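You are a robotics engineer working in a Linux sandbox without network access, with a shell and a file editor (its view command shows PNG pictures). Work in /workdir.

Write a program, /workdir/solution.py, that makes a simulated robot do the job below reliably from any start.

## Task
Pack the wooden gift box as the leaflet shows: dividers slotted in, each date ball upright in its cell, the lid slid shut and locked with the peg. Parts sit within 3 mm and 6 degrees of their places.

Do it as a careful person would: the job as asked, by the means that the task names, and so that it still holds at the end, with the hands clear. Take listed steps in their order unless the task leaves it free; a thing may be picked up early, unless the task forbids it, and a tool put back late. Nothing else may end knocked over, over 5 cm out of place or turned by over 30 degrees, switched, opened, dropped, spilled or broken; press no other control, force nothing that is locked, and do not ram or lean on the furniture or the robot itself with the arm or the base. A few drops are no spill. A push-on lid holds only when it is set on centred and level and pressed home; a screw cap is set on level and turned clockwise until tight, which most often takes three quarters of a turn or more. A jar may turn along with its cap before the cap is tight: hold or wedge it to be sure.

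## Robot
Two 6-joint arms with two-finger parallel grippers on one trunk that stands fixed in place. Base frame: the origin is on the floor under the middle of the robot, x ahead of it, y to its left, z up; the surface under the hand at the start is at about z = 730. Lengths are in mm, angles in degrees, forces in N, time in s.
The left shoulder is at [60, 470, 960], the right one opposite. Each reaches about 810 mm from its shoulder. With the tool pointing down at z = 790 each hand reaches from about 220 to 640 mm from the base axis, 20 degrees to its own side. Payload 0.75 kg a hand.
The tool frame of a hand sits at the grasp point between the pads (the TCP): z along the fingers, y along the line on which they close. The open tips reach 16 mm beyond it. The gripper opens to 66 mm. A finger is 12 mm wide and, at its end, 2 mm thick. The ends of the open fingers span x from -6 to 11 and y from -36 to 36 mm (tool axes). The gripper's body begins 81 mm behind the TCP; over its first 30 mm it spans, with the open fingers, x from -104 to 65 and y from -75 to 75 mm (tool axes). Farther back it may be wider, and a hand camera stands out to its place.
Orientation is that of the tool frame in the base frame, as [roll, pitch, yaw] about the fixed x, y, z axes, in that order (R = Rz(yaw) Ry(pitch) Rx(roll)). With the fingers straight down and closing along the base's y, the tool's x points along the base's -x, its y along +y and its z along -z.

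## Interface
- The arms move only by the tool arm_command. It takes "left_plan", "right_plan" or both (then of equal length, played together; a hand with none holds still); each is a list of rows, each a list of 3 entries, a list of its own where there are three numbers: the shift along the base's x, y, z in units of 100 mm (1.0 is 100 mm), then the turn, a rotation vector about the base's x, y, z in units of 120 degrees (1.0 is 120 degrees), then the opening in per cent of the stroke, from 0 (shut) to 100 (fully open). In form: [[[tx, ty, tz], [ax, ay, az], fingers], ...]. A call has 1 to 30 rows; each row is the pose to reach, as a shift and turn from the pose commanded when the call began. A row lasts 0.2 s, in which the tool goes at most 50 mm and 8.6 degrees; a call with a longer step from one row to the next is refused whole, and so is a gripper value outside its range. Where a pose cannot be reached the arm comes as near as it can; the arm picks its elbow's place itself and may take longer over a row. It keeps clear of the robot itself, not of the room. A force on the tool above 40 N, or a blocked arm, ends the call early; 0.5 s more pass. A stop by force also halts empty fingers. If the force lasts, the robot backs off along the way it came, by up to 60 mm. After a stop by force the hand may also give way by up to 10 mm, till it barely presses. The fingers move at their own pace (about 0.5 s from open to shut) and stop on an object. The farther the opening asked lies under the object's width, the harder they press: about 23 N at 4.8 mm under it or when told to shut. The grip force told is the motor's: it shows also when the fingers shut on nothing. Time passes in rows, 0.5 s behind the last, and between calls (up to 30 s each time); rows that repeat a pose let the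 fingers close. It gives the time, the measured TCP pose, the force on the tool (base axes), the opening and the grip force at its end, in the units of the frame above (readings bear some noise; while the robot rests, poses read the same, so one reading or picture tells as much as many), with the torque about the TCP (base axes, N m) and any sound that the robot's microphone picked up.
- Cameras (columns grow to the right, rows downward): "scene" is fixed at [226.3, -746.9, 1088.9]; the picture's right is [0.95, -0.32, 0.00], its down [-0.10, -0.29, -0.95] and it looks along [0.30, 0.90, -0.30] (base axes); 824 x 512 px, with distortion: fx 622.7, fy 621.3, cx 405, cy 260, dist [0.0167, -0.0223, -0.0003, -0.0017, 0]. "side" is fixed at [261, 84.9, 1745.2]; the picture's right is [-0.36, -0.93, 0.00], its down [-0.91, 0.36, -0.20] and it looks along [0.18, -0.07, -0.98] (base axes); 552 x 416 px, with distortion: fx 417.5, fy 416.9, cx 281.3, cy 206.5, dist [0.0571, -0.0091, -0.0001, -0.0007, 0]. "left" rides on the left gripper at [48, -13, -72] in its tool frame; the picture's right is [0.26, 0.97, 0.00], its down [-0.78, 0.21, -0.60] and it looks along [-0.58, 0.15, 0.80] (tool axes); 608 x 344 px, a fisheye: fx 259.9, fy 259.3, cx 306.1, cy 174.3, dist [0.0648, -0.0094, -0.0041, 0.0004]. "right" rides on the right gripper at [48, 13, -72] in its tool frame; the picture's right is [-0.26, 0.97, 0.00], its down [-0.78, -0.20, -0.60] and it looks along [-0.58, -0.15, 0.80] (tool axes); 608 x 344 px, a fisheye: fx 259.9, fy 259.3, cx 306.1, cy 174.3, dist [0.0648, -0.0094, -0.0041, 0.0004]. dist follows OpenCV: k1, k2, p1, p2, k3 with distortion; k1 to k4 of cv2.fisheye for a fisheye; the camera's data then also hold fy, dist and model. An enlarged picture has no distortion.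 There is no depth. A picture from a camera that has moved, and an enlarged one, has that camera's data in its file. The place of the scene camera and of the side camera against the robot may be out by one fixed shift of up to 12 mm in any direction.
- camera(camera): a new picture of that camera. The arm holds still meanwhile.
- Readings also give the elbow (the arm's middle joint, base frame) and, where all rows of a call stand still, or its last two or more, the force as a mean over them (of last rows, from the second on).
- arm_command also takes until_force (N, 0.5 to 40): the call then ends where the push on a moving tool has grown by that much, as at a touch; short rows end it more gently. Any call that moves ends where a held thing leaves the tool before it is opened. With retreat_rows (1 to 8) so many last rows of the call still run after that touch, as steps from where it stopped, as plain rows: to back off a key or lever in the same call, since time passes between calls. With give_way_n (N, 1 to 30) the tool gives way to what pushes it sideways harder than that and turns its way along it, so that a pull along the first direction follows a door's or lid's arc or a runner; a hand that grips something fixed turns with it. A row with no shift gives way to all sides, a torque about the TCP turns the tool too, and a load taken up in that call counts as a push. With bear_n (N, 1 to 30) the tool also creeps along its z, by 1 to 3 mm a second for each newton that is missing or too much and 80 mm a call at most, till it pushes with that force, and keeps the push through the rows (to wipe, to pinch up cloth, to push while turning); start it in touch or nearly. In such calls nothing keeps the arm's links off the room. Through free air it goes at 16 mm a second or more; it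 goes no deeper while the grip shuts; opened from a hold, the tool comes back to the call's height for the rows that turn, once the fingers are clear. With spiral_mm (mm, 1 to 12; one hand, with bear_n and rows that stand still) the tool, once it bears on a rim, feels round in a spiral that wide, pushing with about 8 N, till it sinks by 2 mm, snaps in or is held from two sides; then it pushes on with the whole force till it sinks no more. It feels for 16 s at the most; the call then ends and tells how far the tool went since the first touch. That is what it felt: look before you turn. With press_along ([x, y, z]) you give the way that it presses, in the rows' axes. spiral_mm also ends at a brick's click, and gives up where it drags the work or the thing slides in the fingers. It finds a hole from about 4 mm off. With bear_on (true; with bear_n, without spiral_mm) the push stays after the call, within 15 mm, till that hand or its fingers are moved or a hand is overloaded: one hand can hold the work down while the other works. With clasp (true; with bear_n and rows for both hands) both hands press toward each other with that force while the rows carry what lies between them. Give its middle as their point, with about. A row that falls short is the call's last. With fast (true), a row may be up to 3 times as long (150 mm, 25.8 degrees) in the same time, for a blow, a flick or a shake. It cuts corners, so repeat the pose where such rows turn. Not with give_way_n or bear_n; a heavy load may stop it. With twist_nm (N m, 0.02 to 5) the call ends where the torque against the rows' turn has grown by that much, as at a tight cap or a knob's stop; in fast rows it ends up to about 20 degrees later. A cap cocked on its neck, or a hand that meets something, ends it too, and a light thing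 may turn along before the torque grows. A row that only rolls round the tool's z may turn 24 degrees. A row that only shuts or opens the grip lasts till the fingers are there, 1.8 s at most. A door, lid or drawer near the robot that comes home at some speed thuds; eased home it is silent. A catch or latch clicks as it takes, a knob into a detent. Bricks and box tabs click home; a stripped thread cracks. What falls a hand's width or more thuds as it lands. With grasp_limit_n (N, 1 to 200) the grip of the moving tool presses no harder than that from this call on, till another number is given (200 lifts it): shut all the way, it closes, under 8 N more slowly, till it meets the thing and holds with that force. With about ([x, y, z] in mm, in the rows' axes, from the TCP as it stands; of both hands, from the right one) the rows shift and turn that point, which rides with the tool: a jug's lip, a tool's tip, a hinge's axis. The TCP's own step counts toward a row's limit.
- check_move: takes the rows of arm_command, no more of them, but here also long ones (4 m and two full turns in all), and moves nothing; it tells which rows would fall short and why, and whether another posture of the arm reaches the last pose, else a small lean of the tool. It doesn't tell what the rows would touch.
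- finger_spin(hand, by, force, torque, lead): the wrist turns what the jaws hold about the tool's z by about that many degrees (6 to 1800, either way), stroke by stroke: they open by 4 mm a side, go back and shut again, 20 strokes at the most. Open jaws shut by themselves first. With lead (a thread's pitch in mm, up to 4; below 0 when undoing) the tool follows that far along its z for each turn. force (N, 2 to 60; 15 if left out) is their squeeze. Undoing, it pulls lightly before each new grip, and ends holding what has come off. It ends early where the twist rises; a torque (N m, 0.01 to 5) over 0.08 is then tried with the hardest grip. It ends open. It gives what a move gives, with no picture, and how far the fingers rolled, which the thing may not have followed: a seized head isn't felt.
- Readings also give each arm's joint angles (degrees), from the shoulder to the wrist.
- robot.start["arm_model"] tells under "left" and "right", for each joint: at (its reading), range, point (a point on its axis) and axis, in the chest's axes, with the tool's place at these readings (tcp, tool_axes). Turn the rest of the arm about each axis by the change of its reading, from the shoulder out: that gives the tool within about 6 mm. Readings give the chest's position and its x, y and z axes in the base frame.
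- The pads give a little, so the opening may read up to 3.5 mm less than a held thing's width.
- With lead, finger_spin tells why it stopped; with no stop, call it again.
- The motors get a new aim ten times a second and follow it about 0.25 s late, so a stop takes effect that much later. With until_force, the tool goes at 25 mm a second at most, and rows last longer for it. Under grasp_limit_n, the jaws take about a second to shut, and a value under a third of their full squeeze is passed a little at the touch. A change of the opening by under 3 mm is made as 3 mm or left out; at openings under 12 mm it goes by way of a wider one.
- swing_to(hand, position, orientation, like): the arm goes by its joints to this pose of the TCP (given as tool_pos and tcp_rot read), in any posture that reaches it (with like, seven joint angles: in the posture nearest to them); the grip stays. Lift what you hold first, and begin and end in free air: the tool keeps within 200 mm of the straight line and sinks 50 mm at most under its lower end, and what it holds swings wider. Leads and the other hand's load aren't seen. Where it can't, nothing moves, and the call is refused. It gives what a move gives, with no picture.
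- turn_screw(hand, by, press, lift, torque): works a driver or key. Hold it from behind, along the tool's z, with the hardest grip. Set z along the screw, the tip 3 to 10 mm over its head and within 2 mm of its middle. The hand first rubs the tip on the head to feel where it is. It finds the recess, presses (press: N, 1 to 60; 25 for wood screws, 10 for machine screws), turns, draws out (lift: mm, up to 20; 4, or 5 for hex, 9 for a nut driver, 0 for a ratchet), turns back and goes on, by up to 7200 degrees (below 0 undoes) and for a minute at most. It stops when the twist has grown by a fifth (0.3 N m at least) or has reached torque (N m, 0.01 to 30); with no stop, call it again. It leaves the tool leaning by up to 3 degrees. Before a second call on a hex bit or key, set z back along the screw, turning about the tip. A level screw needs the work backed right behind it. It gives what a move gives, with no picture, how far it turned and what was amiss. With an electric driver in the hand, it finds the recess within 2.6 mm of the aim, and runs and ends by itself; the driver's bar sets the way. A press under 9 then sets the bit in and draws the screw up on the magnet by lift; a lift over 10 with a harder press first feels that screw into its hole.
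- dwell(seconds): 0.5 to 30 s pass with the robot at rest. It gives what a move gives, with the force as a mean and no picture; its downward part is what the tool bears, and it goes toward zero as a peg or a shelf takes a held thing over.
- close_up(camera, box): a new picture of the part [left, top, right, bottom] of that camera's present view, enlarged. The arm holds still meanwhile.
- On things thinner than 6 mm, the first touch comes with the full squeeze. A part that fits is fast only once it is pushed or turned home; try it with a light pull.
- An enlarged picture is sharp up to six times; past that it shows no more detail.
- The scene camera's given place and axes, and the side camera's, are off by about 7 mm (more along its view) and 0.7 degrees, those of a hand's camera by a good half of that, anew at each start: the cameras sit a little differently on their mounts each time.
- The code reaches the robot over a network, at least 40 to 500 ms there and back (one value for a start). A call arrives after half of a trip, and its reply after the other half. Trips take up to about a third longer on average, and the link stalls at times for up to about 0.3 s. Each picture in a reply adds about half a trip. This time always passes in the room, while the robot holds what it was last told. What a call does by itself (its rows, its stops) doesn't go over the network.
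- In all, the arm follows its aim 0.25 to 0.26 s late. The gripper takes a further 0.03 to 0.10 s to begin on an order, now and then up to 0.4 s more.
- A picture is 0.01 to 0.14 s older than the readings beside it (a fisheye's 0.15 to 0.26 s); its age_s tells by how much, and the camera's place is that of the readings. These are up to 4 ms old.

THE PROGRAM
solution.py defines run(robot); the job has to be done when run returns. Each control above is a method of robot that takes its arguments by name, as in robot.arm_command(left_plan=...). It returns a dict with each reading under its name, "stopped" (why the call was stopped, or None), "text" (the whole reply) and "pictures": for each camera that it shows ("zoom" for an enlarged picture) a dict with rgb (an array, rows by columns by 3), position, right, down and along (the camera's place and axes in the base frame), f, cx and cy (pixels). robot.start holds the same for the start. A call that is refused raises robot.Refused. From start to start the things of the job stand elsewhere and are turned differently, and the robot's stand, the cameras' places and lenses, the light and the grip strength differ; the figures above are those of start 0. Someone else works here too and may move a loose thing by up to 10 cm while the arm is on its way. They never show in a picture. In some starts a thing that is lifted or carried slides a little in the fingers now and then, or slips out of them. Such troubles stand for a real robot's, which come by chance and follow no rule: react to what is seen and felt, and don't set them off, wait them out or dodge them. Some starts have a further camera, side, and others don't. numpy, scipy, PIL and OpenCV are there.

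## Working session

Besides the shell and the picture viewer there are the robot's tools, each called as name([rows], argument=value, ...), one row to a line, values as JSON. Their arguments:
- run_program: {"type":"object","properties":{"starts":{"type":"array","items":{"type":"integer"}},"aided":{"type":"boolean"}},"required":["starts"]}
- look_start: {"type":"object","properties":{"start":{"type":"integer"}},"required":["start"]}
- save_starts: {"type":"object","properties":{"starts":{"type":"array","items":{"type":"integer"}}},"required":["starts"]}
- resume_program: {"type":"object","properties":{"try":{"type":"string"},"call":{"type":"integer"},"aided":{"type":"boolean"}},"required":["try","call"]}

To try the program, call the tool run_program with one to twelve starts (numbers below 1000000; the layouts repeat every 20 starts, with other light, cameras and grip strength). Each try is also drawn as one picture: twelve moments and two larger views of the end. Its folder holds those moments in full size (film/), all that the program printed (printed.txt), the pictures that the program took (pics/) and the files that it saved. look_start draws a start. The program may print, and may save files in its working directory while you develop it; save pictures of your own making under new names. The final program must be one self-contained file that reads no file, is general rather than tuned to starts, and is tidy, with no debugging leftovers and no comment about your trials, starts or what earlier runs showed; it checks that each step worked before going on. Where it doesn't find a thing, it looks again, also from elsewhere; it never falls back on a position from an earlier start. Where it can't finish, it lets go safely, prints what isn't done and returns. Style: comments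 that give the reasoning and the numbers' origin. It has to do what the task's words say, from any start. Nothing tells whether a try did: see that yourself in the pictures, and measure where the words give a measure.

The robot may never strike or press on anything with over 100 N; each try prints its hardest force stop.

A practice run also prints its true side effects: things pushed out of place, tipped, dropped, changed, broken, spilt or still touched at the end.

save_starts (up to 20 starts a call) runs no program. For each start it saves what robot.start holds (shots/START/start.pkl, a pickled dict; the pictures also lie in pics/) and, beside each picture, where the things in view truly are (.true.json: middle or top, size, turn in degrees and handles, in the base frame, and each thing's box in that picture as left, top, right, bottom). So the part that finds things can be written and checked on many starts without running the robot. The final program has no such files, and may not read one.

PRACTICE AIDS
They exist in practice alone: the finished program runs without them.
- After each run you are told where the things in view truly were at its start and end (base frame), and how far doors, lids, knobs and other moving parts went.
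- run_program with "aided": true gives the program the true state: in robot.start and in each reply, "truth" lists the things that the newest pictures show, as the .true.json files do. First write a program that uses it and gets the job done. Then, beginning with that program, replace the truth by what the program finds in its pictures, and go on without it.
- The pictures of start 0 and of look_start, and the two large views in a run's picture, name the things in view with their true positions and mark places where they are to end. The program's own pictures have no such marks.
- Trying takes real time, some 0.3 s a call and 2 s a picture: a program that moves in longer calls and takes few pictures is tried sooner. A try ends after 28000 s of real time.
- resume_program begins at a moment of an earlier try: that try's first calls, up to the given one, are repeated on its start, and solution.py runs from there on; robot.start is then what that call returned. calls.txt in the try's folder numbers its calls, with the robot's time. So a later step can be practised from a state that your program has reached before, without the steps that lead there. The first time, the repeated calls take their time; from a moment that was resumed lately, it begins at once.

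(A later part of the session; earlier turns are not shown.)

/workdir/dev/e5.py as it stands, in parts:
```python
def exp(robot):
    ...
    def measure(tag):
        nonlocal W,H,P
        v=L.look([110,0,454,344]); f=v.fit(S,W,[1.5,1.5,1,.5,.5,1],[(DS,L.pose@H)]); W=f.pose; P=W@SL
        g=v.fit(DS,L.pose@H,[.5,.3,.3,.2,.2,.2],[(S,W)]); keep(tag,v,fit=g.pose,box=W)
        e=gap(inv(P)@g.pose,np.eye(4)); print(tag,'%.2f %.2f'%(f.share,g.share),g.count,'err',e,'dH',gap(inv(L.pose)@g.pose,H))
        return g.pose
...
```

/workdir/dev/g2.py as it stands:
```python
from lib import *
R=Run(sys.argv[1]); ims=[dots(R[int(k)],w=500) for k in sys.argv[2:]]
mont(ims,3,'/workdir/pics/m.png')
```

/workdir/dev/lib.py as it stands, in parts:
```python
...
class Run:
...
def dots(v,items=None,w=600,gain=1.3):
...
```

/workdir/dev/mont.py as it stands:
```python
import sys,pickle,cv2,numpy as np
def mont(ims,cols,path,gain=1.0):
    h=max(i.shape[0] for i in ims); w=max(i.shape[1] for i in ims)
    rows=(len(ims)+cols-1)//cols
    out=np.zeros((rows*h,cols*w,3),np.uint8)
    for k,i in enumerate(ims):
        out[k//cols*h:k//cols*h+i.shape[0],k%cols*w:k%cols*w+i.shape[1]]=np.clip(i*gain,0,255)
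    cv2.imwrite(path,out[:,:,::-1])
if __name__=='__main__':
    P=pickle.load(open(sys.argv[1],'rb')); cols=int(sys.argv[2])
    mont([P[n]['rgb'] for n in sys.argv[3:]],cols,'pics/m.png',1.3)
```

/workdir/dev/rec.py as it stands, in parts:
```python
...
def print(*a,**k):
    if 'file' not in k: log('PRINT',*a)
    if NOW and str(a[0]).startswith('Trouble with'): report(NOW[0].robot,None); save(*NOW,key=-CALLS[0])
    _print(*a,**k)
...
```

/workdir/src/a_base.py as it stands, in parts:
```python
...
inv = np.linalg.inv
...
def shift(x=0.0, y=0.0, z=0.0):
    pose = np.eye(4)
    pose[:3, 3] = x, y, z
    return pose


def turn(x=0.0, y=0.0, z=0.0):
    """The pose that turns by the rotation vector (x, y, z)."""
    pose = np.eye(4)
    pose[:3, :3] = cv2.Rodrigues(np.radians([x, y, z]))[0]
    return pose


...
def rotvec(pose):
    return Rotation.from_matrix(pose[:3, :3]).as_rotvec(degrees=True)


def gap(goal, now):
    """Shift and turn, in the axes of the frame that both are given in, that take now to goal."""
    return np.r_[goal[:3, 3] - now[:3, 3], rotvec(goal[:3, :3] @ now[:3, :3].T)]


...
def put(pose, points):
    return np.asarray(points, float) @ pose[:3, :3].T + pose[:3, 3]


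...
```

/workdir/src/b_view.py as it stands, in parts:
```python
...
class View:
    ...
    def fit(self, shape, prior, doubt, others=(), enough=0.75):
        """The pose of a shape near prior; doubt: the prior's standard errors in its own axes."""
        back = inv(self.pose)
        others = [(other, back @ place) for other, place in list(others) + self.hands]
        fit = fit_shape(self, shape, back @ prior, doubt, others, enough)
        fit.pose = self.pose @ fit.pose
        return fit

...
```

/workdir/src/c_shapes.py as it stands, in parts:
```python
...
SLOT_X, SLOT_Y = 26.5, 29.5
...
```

```bash
cd /workdir && awk '/STEP 4/,0' runs/034_start45/log.txt | grep -v "fit_divider" | sed -n 65,80p | cut -c1-260; cd dev; python3 g2.py 034_start45 151 153 155
```

```text
168   move l move<see_divider [317.2 102.5 859. ] by 120.2 miss [ 0.2 -0.8  3. ] F [-0.5  0.9 -2. ]
169 #154 see_divider<add_divider box 0.74 1289 [ 0.7  0.5 -0.3 -0.4 -0.1 -0.3] @ [379.2  31.6 729.7]
169 #155 see_divider<add_divider short_divider 0.06 7 [ 0.1  0.   1.9  0.3  3.1 -0.1] @ [379.4   2.1 737.7]
169 #156 see_divider<add_divider short_divider 0.87 129 [-0.1 -1.3  7.6  2.3  3.4  0.6] @ [379.6   3.6 755.5]
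170   move l move<take [380.9   4.9 826.6] by 121.2 miss [ 0.5 -0.7  6.5] F [-11.   14.9  -0.6]
171 #157 take<grip_divider short_divider 0.93 122 [0.6 2.5 1.1 0.6 0.1 0.2] @ [378.9   1.2 756.7]
172   move l move<take [380.3   2.7 782.8] by 50.3 miss [ 0.2 -0.8 -1. ] F [-8.6 11.7  1.3]
173   move l move<settle [380.3   2.7 782.8] by 1.3 miss [ 0.6 -0.2 -1.9] F [ 3.  -6.2 -0.6]
174   move l move<settle [380.3   2.7 782.8] by 2.0 miss [ 0.1  0.9 -2.9] F [ 0.4 -0.3 -2.3]
175   move l move<settle [380.3   2.7 782.8] by 3.0 miss [ 0.   0.8 -1.1] F [-1.8  2.2 -1.7]
176   move l move<settle [380.3   2.7 782.8] by 1.3 miss [ 0.1 -1.1 -0.8] F [ 3.2 -4.4 -3.1]
177   move l settle<take [380.3   2.7 781.9] by 1.1 miss [-0.8  1.3 -2.3] F [ 0.2 -1.4 -3. ]
178 #158 take<grip_divider short_divider 0.91 124 [ 1.  -0.5 -0.6  0.1  0.  -0.1] @ [377.9   1.7 756. ]
179 grip left 0 -> 2.2 30.2
180 #159 see_held_divider<drop_divider box 0.89 438 [-0.6  0.4  0.8 -1.1 -0.2 -0.1] @ [378.6  32.  730.8]
180 #160 see_held_divider<drop_divider short_divider 0.96 50 [-0.   0.1  0.3  0.1 -0.3 -0.1] @ [377.9   2.5 756.3]
```

View /workdir/pics/m.png

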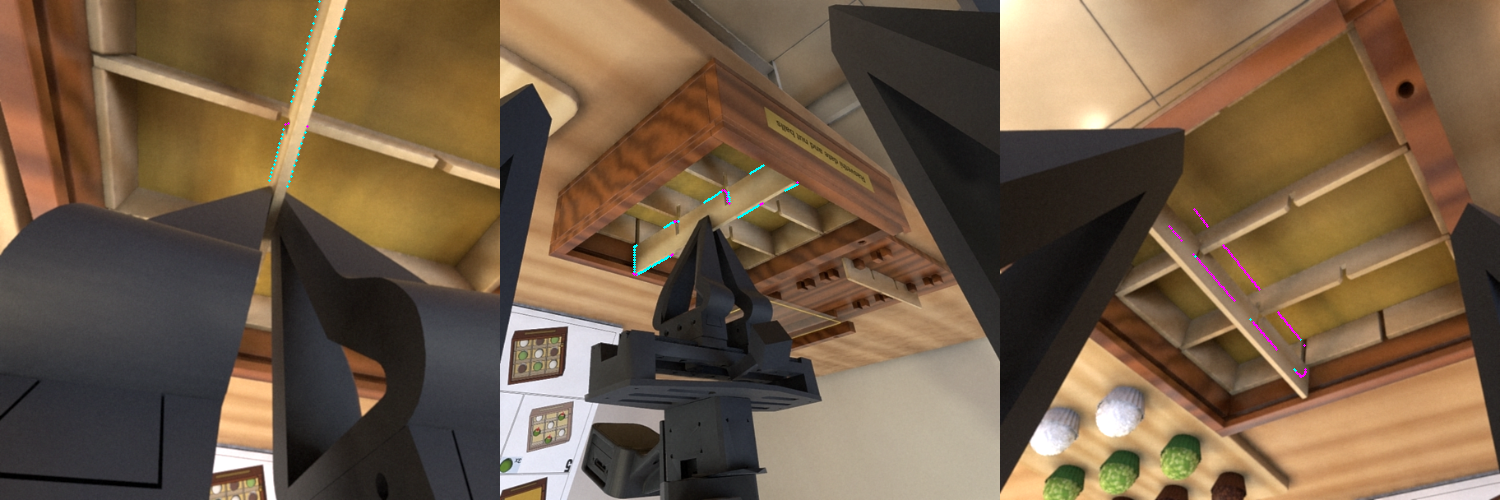

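```bash
cd /workdir && awk '/STEP 4/,0' runs/034_start45/log.txt | grep -v "fit_divider" | sed -n 81,135p | cut -c1-150 | grep -v "drop_divider box"; grep TRUTHS runs/034_start45/log.txt | cut -c1-250
```

```text
181 #162 see_held_divider<drop_divider short_divider 0.97 101 [-0.5 -0.   0.9  0.   0.4  0. ] @ [381.6  -0.9 754.9]
182   move l move<settle [380.8   3.6 787. ] by 7.2 miss [-1.   1.4 -1.4] F [-0.7  1.3 -3. ]
183 #164 see_held_divider<drop_divider short_divider 0.96 52 [-0.9  0.2  0.5  0.2 -0.5 -0. ] @ [378.1   4.4 763.5]
184 #166 see_held_divider<drop_divider short_divider 0.96 86 [ 0.8  0.  -0.8  0.   0.7  0. ] @ [380.1   1.1 760.5]
185   move l move<settle [381.5   5.2 792.2] by 6.9 miss [-1.3  0.3  1.6] F [-9.  10.4 -2.1]
186 #168 see_held_divider<drop_divider short_divider 0.98 55 [-0.8  0.   0.2  0.  -0.1 -0. ] @ [377.2   4.9 771.2]
187 #170 see_held_divider<drop_divider short_divider 0.91 126 [ 0.8 -0.  -1.1 -0.  -0.3  0. ] @ [379.5   2.4 768.7]
188   move l move<settle [378.8   4.1 787. ] by 7.1 miss [ 0.4  1.5 -1.9] F [ 6.4 -8.5 -2.6]
189 #172 see_held_divider<drop_divider short_divider 0.98 53 [-0.9 -0.1  0.3 -0.   0.1  0. ] @ [377.6   5.2 761.7]
190 #174 see_held_divider<drop_divider short_divider 0.89 109 [ 2.6 -0.   1.5 -0.  -0.1  0. ] @ [378.9   1.5 760.7]
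191   move l settle<drop_divider [379.2   5.5 785.2] by 0.0 miss [ 0.5  0.5 -0.4] F [ 4.8 -8.8 -2. ]
192 #176 see_held_divider<drop_divider short_divider 0.90 52 [-0.   0.  -0.8 -0.1  0.2 -0. ] @ [375.4   5.6 762.1]
193 #178 see_held_divider<drop_divider short_divider 0.93 111 [-0.7 -0.   0.5 -0.  -0.1  0. ] @ [379.9   1.8 760. ]
194 grip left 12 -> 12.2 0.0
195   move l move<rise [379.6   6.  830. ] by 45.0 miss [-0.   0.4 -1. ] F [-3.8  5.  -3.2]
196   move l move<see_divider [317.8 107.  858.9] by 121.8 miss [ 1.  -0.8  3.7] F [-0.3  0.5 -1.2]
197 #179 see_divider<add_divider box 0.72 1312 [ 0.7 -0.3  0.4 -0.3 -0.3  0.1] @ [378.3  33.6 730.4]
197 #180 see_divider<add_divider box 0.72 1312 [ 0.7 -0.3  0.4 -0.3 -0.3  0.1] @ [378.3  33.6 730.4]
197 #181 see_divider<add_divider short_divider 0.00 0 [-0. -0.  0.  0.  0. -0.] @ [378.1   4.1 736.5]
197 #182 see_divider<add_divider short_divider 0.42 55 [-0.3  1.  11.  -0.1 -0.8 -0.2] @ [378.3   3.3 759.6]
197 #183 see_divider<add_divider short_divider 0.51 81 [-0.1 -7.4 10.6 -2.6 -0.1  0.3] @ [378.1  11.7 771. ]
198   move l move<take [381.   10.6 842. ] by 115.9 miss [-1.5  0.7  1.2] F [-9.7 12.6 -1.4]
199 #184 take<grip_divider short_divider 0.40 70 [-0.   9.7 -0.  -0.1 -0.  -0.2] @ [378.1   2.  770.6]
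199 #185 take<grip_divider short_divider 0.40 71 [-1.2  9.7 -0.2 -0.2 -0.  -0.2] @ [379.3   2.  770.4]
199 PRINT Trouble with a short divider: the short divider isn't seen where it should be.
200 TRUTHS [('wooden gift box', [374.0, 42.0, 757.0], -89.0, 0), ('long divider', [401.0, 41.0, 748.0], -89.0, 0), ('short divider', [376.0, -1.0, 761
201 grip left 59.4 -> 59.6 0.1
202   move l move<rise [379.3  11.2 865. ] by 21.5 miss [ 0.4  0.8 -2.9] F [-0.8  1.6 -3.1]
203 grip right 66.0 -> 65.9 0.0
206   move l move<search [400. 138. 910.] by 202.0 miss [-1.4  1.9  0.1] F [-2.2  2.8 -2. ]
207 #186 find<search box 0.70 1461 [ 0.5  0.2 -0.4  0.2  0.2  0. ] @ [378.8  33.8 730. ]
208 grip left 66.0 -> 65.5 0.1
209 grip right 66.0 -> 65.9 0.0
212   move r move<add_divider [ 227.7 -155.3  870. ] by 243.7 miss [-1.5 -0.1  0.7] F [-2.9 -4.6 -2.2]
213   move l move<see_divider [319.  104.3 859.8] by 263.2 miss [-1.9 -0.3 -0.9] F [ 3.7 -6.1 -1.9]
214 #187 see_divider<add_divider box 0.72 1304 [-0.2 -1.6  1.  -0.4 -0.3 -0. ] @ [378.6  32.3 731. ]
214 #188 see_divider<add_divider box 0.72 1306 [-0.2 -1.6  1.  -0.4 -0.3 -0. ] @ [378.6  32.3 731. ]
214 #189 see_divider<add_divider short_divider 0.10 12 [ 0.2  0.2  1.   0.1  2.5 -0.1] @ [378.2   2.6 738.3]
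214 #190 see_divider<add_divider short_divider 0.43 56 [-0.4  0.6 11.4 -0.  -0.9 -0.4] @ [378.7   2.4 760.6]
214 #191 see_divider<add_divider short_divider 0.51 79 [-0.1 -7.4 10.5 -2.9 -0.3 -0. ] @ [378.3  10.4 771.7]
215   move l move<take [381.4   9.3 842.7] by 115.6 miss [ 0.2 -0.1 -1. ] F [  6.8 -10.2   0.1]
216 #192 take<grip_divider short_divider 0.36 60 [ 0.1  8.9 -0.1 -0.1 -0.   0.2] @ [378.2   1.5 771.2]
216 #193 take<grip_divider short_divider 0.37 60 [ 1.4  8.9 -1.  -0.1 -0.   0.2] @ [376.9   1.6 770.3]
216 PRINT Trouble with a short divider: the short divider isn't seen where it should be.
217 TRUTHS [('wooden gift box', [374.0, 42.0, 757.0], -89.0, 0), ('long divider', [401.0, 41.0, 748.0], -89.0, 0), ('short divider', [376.0, -1.0, 761
218 grip left 59.4 -> 59.6 0.1
200 TRUTHS [('wooden gift box', [374.0, 42.0, 757.0], -89.0, 0), ('long divider', [401.0, 41.0, 748.0], -89.0, 0), ('short divider', [376.0, -1.0, 761.0], 1.0, 90), ('long divider', [348.0, 39.0, 748.0], -89.0, 0), ('short divider', [379.0, 307.0, 75
217 TRUTHS [('wooden gift box', [374.0, 42.0, 757.0], -89.0, 0), ('long divider', [401.0, 41.0, 748.0], -89.0, 0), ('short divider', [376.0, -1.0, 761.0], 1.0, 90), ('long divider', [348.0, 39.0, 748.0], -89.0, 0), ('short divider', [379.0, 307.0, 75
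232 TRUTHS [('wooden gift box', [374.0, 42.0, 757.0], -89.0, 0), ('long divider', [401.0, 41.0, 748.0], -89.0, 0), ('short divider', [376.0, -1.0, 761.0], 1.0, 90), ('long divider', [348.0, 39.0, 748.0], -89.0, 0), ('short divider', [379.0, 307.0, 75
248 TRUTHS [('wooden gift box', [374.0, 42.0, 757.0], -89.0, 0), ('long divider', [401.0, 41.0, 748.0], -89.0, 0), ('short divider', [376.0, -1.0, 761.0], 1.0, 90), ('long divider', [348.0, 39.0, 748.0], -89.0, 0), ('short divider', [379.0, 307.0, 75
263 TRUTHS [('wooden gift box', [374.0, 42.0, 757.0], -89.0, 0), ('long divider', [401.0, 41.0, 748.0], -89.0, 0), ('short divider', [376.0, -1.0, 761.0], 1.0, 90), ('long divider', [348.0, 39.0, 748.0], -89.0, 0), ('short divider', [379.0, 307.0, 75
275 TRUTHS [('wooden gift box', [374.0, 42.0, 757.0], -89.0, 0), ('long divider', [401.0, 41.0, 748.0], -89.0, 0), ('short divider', [376.0, -1.0, 761.0], 1.0, 90), ('long divider', [348.0, 39.0, 748.0], -89.0, 0), ('short divider', [379.0, 307.0, 75
```

```bash
cd /workdir/dev && cat > g4.py <<'E'
from lib import *
for d in sorted(glob.glob(f'/workdir/runs/{sys.argv[1]}*')):
    F=pickle.load(open(d+'/out.pkl','rb'))['fits']; out=[]
    nm=lambda f:f['shape'][1].get('name','')
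    for k,f in enumerate(F):
        if f['by'].startswith('see_divider') and nm(f)=='box' and F[k-1]['by'].startswith('see_held'):
            # last held measure
            j=k-1; dv=F[j]
            while nm(F[j])!='box': j-=1
            bx=F[j]; 
            while nm(F[j])=='box': j-=1
            own=F[j]
            while nm(F[j])!='box': j-=1
            ob=F[j]
            P=inv(bx['fit'])@dv['fit']; long='long' in nm(dv)
            home=shift(np.sign(P[0,3])*SLOT_X,0,6)@turn(z=90) if long else shift(0,np.sign(P[1,3])*SLOT_Y,6)@turn(z=180)
            e=gap(inv(home)@P,np.eye(4))
            j=k; res=[]
            while j<len(F) and F[j]['by'].startswith('see_divider'):
                if nm(F[j])=='box': B=F[j]['fit']
                else: res.append(F[j])
                j+=1
            r=max(res,key=lambda f:f['share']*f['count']); s=gap(inv(B@home)@r['fit'],np.eye(4))
            n=0; j=k-1
            while F[j]['by'].endswith('drop_divider'): n+=nm(F[j])!='box'; j-=1
            print(d[-2:],k,'L' if long else 'S','%+d'%np.sign(P[0,3] if long else P[1,3]),'n%d'%(n//2),e.round(1),'boxtilt',rotvec(ob['fit'])[:2].round(1),'' if s[2]<2 else '-> %s'%s.round(1))
E
python3 g4.py 034
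```

```text
33 77 L +1 n3 [ 2.6 -0.3 25.4  0.2 -0.4  0. ] boxtilt [-0.3 -1.1] 
33 112 L -1 n2 [ 0.1 -0.2 28.6 -0.2  0.2  0.2] boxtilt [ 0.1 -0. ] 
33 147 S -1 n3 [ 0.3  0.2 28.3 -0.1 -0.3  0.2] boxtilt [ 0.  -0.1] 
33 171 S +1 n1 [ 0.1  0.3 27.4  0.2  0.2 -0.1] boxtilt [ 0.2 -0.3] 
36 39 L +1 n1 [ 0.6 -0.4 29.1  0.2  0.2  0.1] boxtilt [-0.1 -0. ] 
36 74 L -1 n2 [ 1.1  0.4 28.7  0.3 -0.2  0. ] boxtilt [-0.3 -0.2] 
36 119 S -1 n3 [-0.  -0.1 26.8  0.1 -0.1  0.2] boxtilt [-0.2 -0. ] 
36 149 S +1 n1 [ 0.6 -0.1 27.5  0.1  0.2 -0.1] boxtilt [-0.4 -0.1] 
43 72 L +1 n3 [-0.8 -0.2 28.6  0.1 -0.   0.1] boxtilt [-0.6  0. ] 
43 115 L -1 n2 [ 0.7  0.5 26.7 -0.1  0.3  0. ] boxtilt [-0.7 -0.3] 
43 143 S -1 n2 [ 0.6 -0.2 26.  -0.3  0.1 -0.1] boxtilt [-1.   0.3] -> [-0.7  0.4 17.   0.1 -3.1  0.1]
43 172 S -1 n6 [ 0.9  1.1  4.2 -0.7 -0.6  0.5] boxtilt [-1.1 -0. ] 
43 206 S +1 n4 [-0.2  0.2 27.7 -0.2  0.   0.2] boxtilt [-0.5  0.2] 
44 44 L +1 n2 [ 0.  -0.5 28.  -0.1  0.2  0. ] boxtilt [-0.1  0.2] 
44 87 L -1 n2 [ 1.  -0.4 27.8  0.2 -0.1  0.1] boxtilt [-0.1 -0. ] -> [ 1.   0.1 20.4 -1.6  3.9  0.3]
44 107 L -1 n4 [-0.1  0.  27.1 -0.1  0.2 -0.2] boxtilt [-0.1  0.2] 
44 155 S -1 n4 [-0.3 -0.2 26.   0.4  0.2  0.2] boxtilt [-0.  -0.2] 
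44 197 S +1 n5 [ 0.2 -0.3 28.9 -0.2 -0.2 -0.1] boxtilt [-0.1 -0.2] 
45 61 L +1 n2 [ 1.2  0.  25.9 -0.  -0.1 -0.4] boxtilt [-0.1 -0.2] 
45 104 L -1 n5 [ 1.   0.3 27.1  0.1 -0.1  0. ] boxtilt [-0.1 -0.1] 
45 154 S -1 n5 [ 1.4 -0.  26.   0.2  0.1  0.1] boxtilt [-1.1 -0.1] -> [-0.1 -1.3 19.6  2.3  3.4  0.6]
45 179 S -1 n5 [ 1.2 -0.5 25.4 -0.7 -0.2 -0.1] boxtilt [-1.2 -0.1] -> [-0.1 -7.4 34.6 -2.6 -0.1  0.3]
46 44 L +1 n2 [ 0.4 -0.1 28.5 -0.  -0.1 -0.1] boxtilt [ 0.1 -0.3] 
46 83 L -1 n2 [ 0.6 -0.4 26.4 -0.2 -0.  -0. ] boxtilt [ 0.1 -0.2] 
46 121 S -1 n1 [ 0.9 -0.3 27.  -0.4 -0.2 -0. ] boxtilt [-0.  0.] 
46 151 S +1 n1 [-0.1 -0.3 28.1 -0.2  0.2 -0.2] boxtilt [0.2 0. ] 
47 43 L +1 n1 [ 0.3  0.2 28.1 -0.   0.   0.1] boxtilt [-0.1 -0. ] 
47 79 L -1 n2 [ 0.3 -0.3 27.   0.  -0.1 -0.2] boxtilt [-0.2  0. ] 
47 117 S -1 n4 [ 0.2 -0.2 26.4 -0.1 -0.  -0.2] boxtilt [-0.4  0.1] 
47 165 S +1 n7 [ 0.5 -0.  25.8 -0.2 -0.1  0.1] boxtilt [-0.5  0.1] 
48 51 L +1 n2 [-0.2 -0.1 26.1 -0.5  0.2  0.1] boxtilt [ 0.2 -0.2] 
48 89 L -1 n3 [ 0.4  0.1 27.   0.2 -0.4 -0.1] boxtilt [ 0.2 -0.1] -> [ 0.1 -0.2  5.4 -0.9 -2.9 -0.4]
48 101 L -1 n2 [ 0.7  0.5  2.4  0.   0.8 -0.1] boxtilt [ 0.1 -0.1] 
48 151 S -1 n4 [-0.1  0.4 27.7  0.3  0.1 -0. ] boxtilt [ 0.2 -0.2] 
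48 189 S +1 n5 [-0.2 -0.5 28.9 -0.  -0.  -0.1] boxtilt [0.1 0.1] 
49 63 L +1 n2 [-0.8 -0.1 28.8 -0.2  0.3 -0.2] boxtilt [-0.1 -0.1] 
49 100 L -1 n2 [-0.4  0.3 28.4  0.1  0.5  0.2] boxtilt [0.  0.1] 
49 162 S -1 n8 [ 0.5  0.3 27.7 -0.1 -0.2  0.2] boxtilt [-0.2 -0.1] 
49 192 S +1 n2 [ 0.2 -0.6 28.5  0.2  0.  -0. ] boxtilt [-0. -0.] 
50 60 L +1 n4 [ 0.3 -0.1 27.4 -0.2  0.4 -0.1] boxtilt [ 0.1 -0.3] 
50 105 L -1 n1 [ 0.4 -0.1 28.2  0.2 -0.1 -0.1] boxtilt [ 0.1 -0.1] 
50 135 S -1 n2 [ 0.9 -0.3 28.2 -0.7 -0.4  0. ] boxtilt [-0.3  0.3] 
50 169 S +1 n4 [-0.   0.4 26.4  0.1  0.2 -0. ] boxtilt [-0.1  0.2] -> [-0.5  0.3  9.5 -0.2 -3.6  0.1]
50 189 S +1 n4 [ 1.8  0.2  2.2 -0.1 -0.2 -0.1] boxtilt [0.2 0.2] 
51 47 L +1 n1 [ 0.4  0.2 25.7 -0.  -0.3  0.2] boxtilt [-0.1  0.1] 
51 83 L -1 n2 [ 1.6 -0.3 27.6  0.   0.1 -0.1] boxtilt [-0.3 -0.2] 
51 123 S -1 n4 [ 0.9 -0.5 25.6 -0.3 -0.2 -0. ] boxtilt [-0.8  0.1] -> [-0.9  0.8 16.3 -4.4 -2.8  0.1]
51 149 S -1 n5 [ 2.1  0.2  2.9 -0.3 -0.3  0.1] boxtilt [-0.4 -0.2] 
51 177 S +1 n2 [-0.1  0.1 28.1  0.2 -0.   0.1] boxtilt [-0.4 -0.3] 
52 40 L +1 n1 [ 0.5  0.5 26.8  0.1  0.   0. ] boxtilt [0.  0.1] 
52 109 L -1 n5 [-0.2  0.6 28.1 -0.1  0.2  0.1] boxtilt [0.  0.2] 
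52 139 S -1 n2 [ 0.2 -0.2 25.4  0.  -0.  -0. ] boxtilt [-0.2 -0.2] 
52 173 S +1 n4 [ 0.5 -0.  29.1 -0.1 -0.1  0.2] boxtilt [-0.3 -0. ] 
```

```bash
cd /workdir/dev && cat > g5.py <<'E'
from lib import *
ims=[]
for run,k in (('034_start45',150),('034_start43',139),('034_start51',119),('034_start36',115),('034_start46',117),('034_start52',135)):
    R=Run(run); v=R[k]; assert v.shape.name=='box',(run,k)
    slot=(0,-29.5,30)
    f=v.fit(v.shape,v.prior,[1.5,1.5,1.5,.02,.02,1],v.others)
    print(run,v.by,'%.2f %.2f'%(v.share,f.share),rotvec(v.fitted).round(2),put(inv(v.fitted),put(f.pose,[(-80,-29.5,30),slot,(80,-29.5,30)])).round(2).tolist())
    if len(ims)<2: ims+=[dots(v,w=750)]
mont(ims,2,'/workdir/pics/m.png')
E
python3 g5.py
```

```text
034_start45 see_held_divider<drop_divider 0.85 0.83 [-1.05 -0.13  0.91] [[-79.78, -30.96, 28.82], [0.21, -30.73, 28.66], [80.21, -30.5, 28.5]]
034_start43 see_held_divider<drop_divider 0.88 0.78 [-1.03  0.27  0.48] [[-79.69, -31.26, 28.2], [0.3, -30.91, 28.58], [80.3, -30.55, 28.96]]
034_start51 see_held_divider<drop_divider 0.78 0.74 [-0.83  0.08 -0.3 ] [[-79.78, -30.57, 28.95], [0.22, -30.33, 29.06], [80.22, -30.09, 29.17]]
034_start36 see_held_divider<drop_divider 0.85 0.84 [-0.21 -0.02  0.77] [[-79.94, -29.77, 29.78], [0.06, -29.7, 29.76], [80.06, -29.62, 29.74]]
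034_start46 see_held_divider<drop_divider 0.88 0.87 [-0.04  0.02  0.68] [[-79.99, -29.55, 29.93], [0.01, -29.54, 29.96], [80.01, -29.53, 29.99]]
034_start52 see_held_divider<drop_divider 0.90 0.89 [-0.19 -0.16  0.26] [[-79.95, -29.71, 30.01], [0.05, -29.66, 29.8], [80.05, -29.62, 29.59]]
```

View /workdir/pics/m.png

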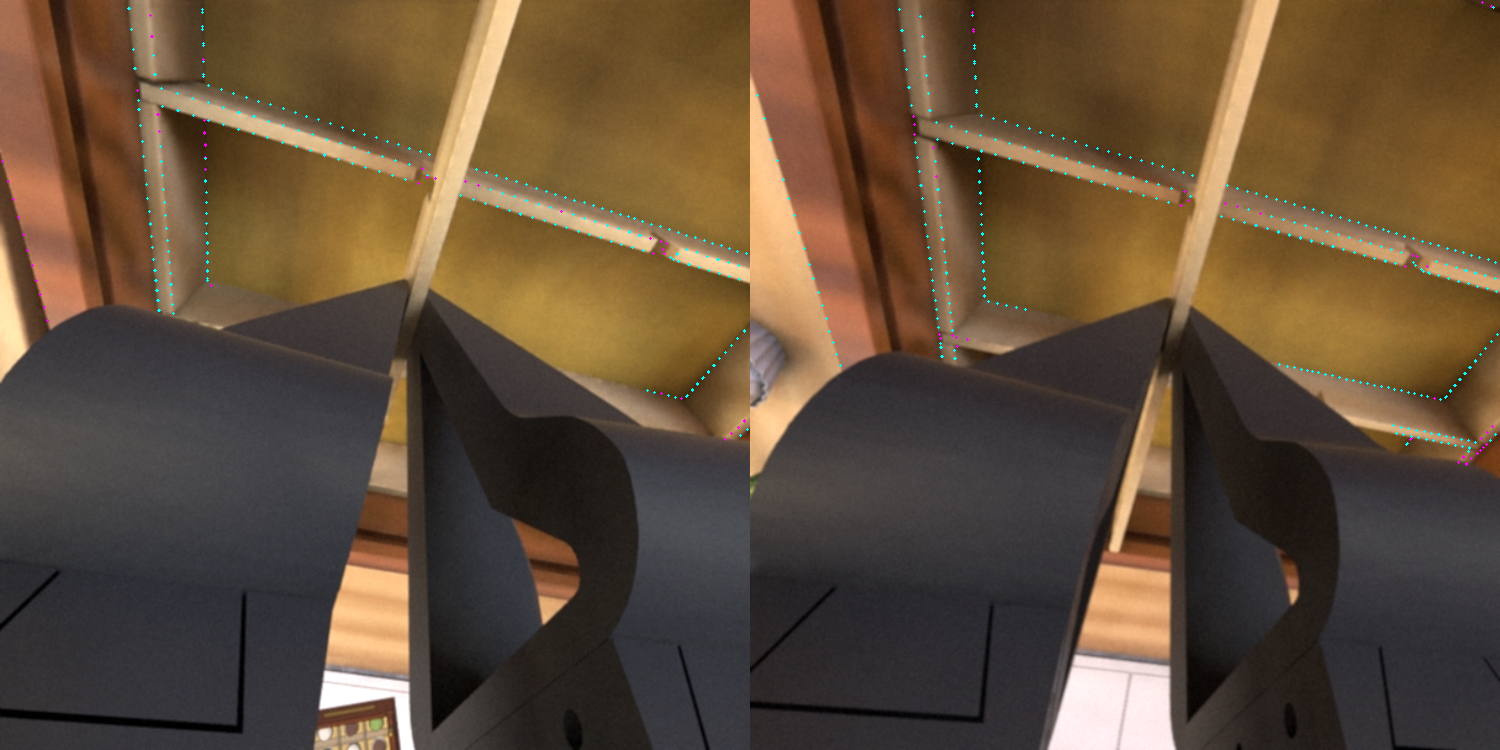

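```bash
cd /workdir/dev && cat > g6.py <<'E'
from lib import *
for d in sorted(glob.glob(f'/workdir/runs/{sys.argv[1]}*')):
    F=pickle.load(open(d+'/out.pkl','rb'))['fits']; out=[]
    nm=lambda f:f['shape'][1].get('name','')
    seq=[]; 
    for k,f in enumerate(F):
        if nm(f)=='box' and len(f['hands'])==1 and f['by'].startswith(('see_held','see_divider')):
            t=rotvec(f['fit']); z=f['hands'][0][1][2,3]
            tag='V' if f['by'].startswith('see_divider') else 'H' if z>810 else 'a' if 'lower' in f['by'] else 's'
            if not seq or seq[-1][0]!=tag: seq.append((tag,t[:2]))
    print(d[-2:],' '.join(('| ' if t=='H' else '')+'%s%+d%+d'%(t,*np.round(10*v)) for t,v in seq))
E
python3 g6.py 034
```

```text
33 | H-1-1 a-2-3 s-2-10 V+1-3 | H+1+0 a+2+0 s+2-1 V+0-1 | H+1-2 a+0-2 s+0-1 V+1-2 | H+0-2 a+0-2 s+2-3 V+1-3
36 | H-1+2 a-3-1 s-1+0 V-2-2 | H-1-1 a-2+0 s-1-1 V-1-2 | H+0+0 a-4-1 s-2+0 V-2-3 | H-4-3 a-3-1 s-4-1 V-2-2
43 | H-4+1 a-5+1 s-6-2 V-4+0 | H-5-3 a-5-2 s-6-3 V-2-2 | H-5+1 a-7+2 s-8+4 V-5-3 s-10+3 V-5-2 | H-4+1 a-5+2 s-5+2 V-5-2
44 | H+1+0 a-1+0 s-1+2 V+0-1 | H+0-1 a-2+0 s-2-1 V-1-3 s-1+1 V+1-1 | H+0-1 a-3-2 s+0-2 V+0-2 | H-2-2 a-2-1 s-1+0 V+2-1
45 | H-1+6 a-3+0 s-1-2 V-4-1 | H+0-1 a-3+1 s-1-1 V-4-3 | H+0-1 a-4-1 s-11-2 V-4-1 s-11-2 V-3-3
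46 | H+3-1 a+0-2 s+1-3 V+3-3 | H+2-3 a+3-2 s+1-2 V+4-2 | H+3-1 a-2-1 s+0+0 V+4+0 | H+1-5 a+2-1 s+2+0 V+6-1
47 | H-2+1 a-2+0 s-1+0 V-1+0 | H-1+0 a-1+4 s-2+0 V-1-1 | H-2+2 a-5+4 s-4+1 V-1-1 | H-5-1 a-3+0 s-4+1 V+1-1
48 | H+2+0 a+0-4 s+1-2 V+2-2 | H+3-1 a+1+1 s+1+1 V+2-2 s+1-1 V+2-2 | H+3-1 a+1-2 s+1-4 V+3-3 | H+2-1 a+1-1 s+1+1 V+2-2
49 | H+0+0 a-3-2 s-1-1 V+1-2 | H+0+0 a+0+0 s+0+1 V+1+1 | H-1-1 a-4-3 s-2-2 V+0-1 | H-3+1 a-2+0 s-1+0 V+1-2
50 | H+2+3 a+1-1 s+2-3 V+1+0 | H+2-1 a+2+4 s+1-1 V+1-1 | H+2+3 a-4+2 s-4+3 V+1+0 | H+0+3 a+0+2 s-1+2 V-1+2 s+3+2 V+0+0
51 | H-1+0 a-4-1 s-1+0 V-2-3 | H-3-3 a-3-2 s-4-2 V-3-3 | H+0+0 a-6+1 s-10+2 V-2-2 s-8+1 V-2-2 | H-4-2 a-4+0 s-4-3 V-2-4
52 | H+2+3 a-1+0 s+0+1 V-1-1 | H+4+2 a-1+0 s-2+1 V-1+1 | H-2-1 a-3-1 s-2-1 V+0+0 | H-4+0 a-4-1 s-3+0 V-1-2
```

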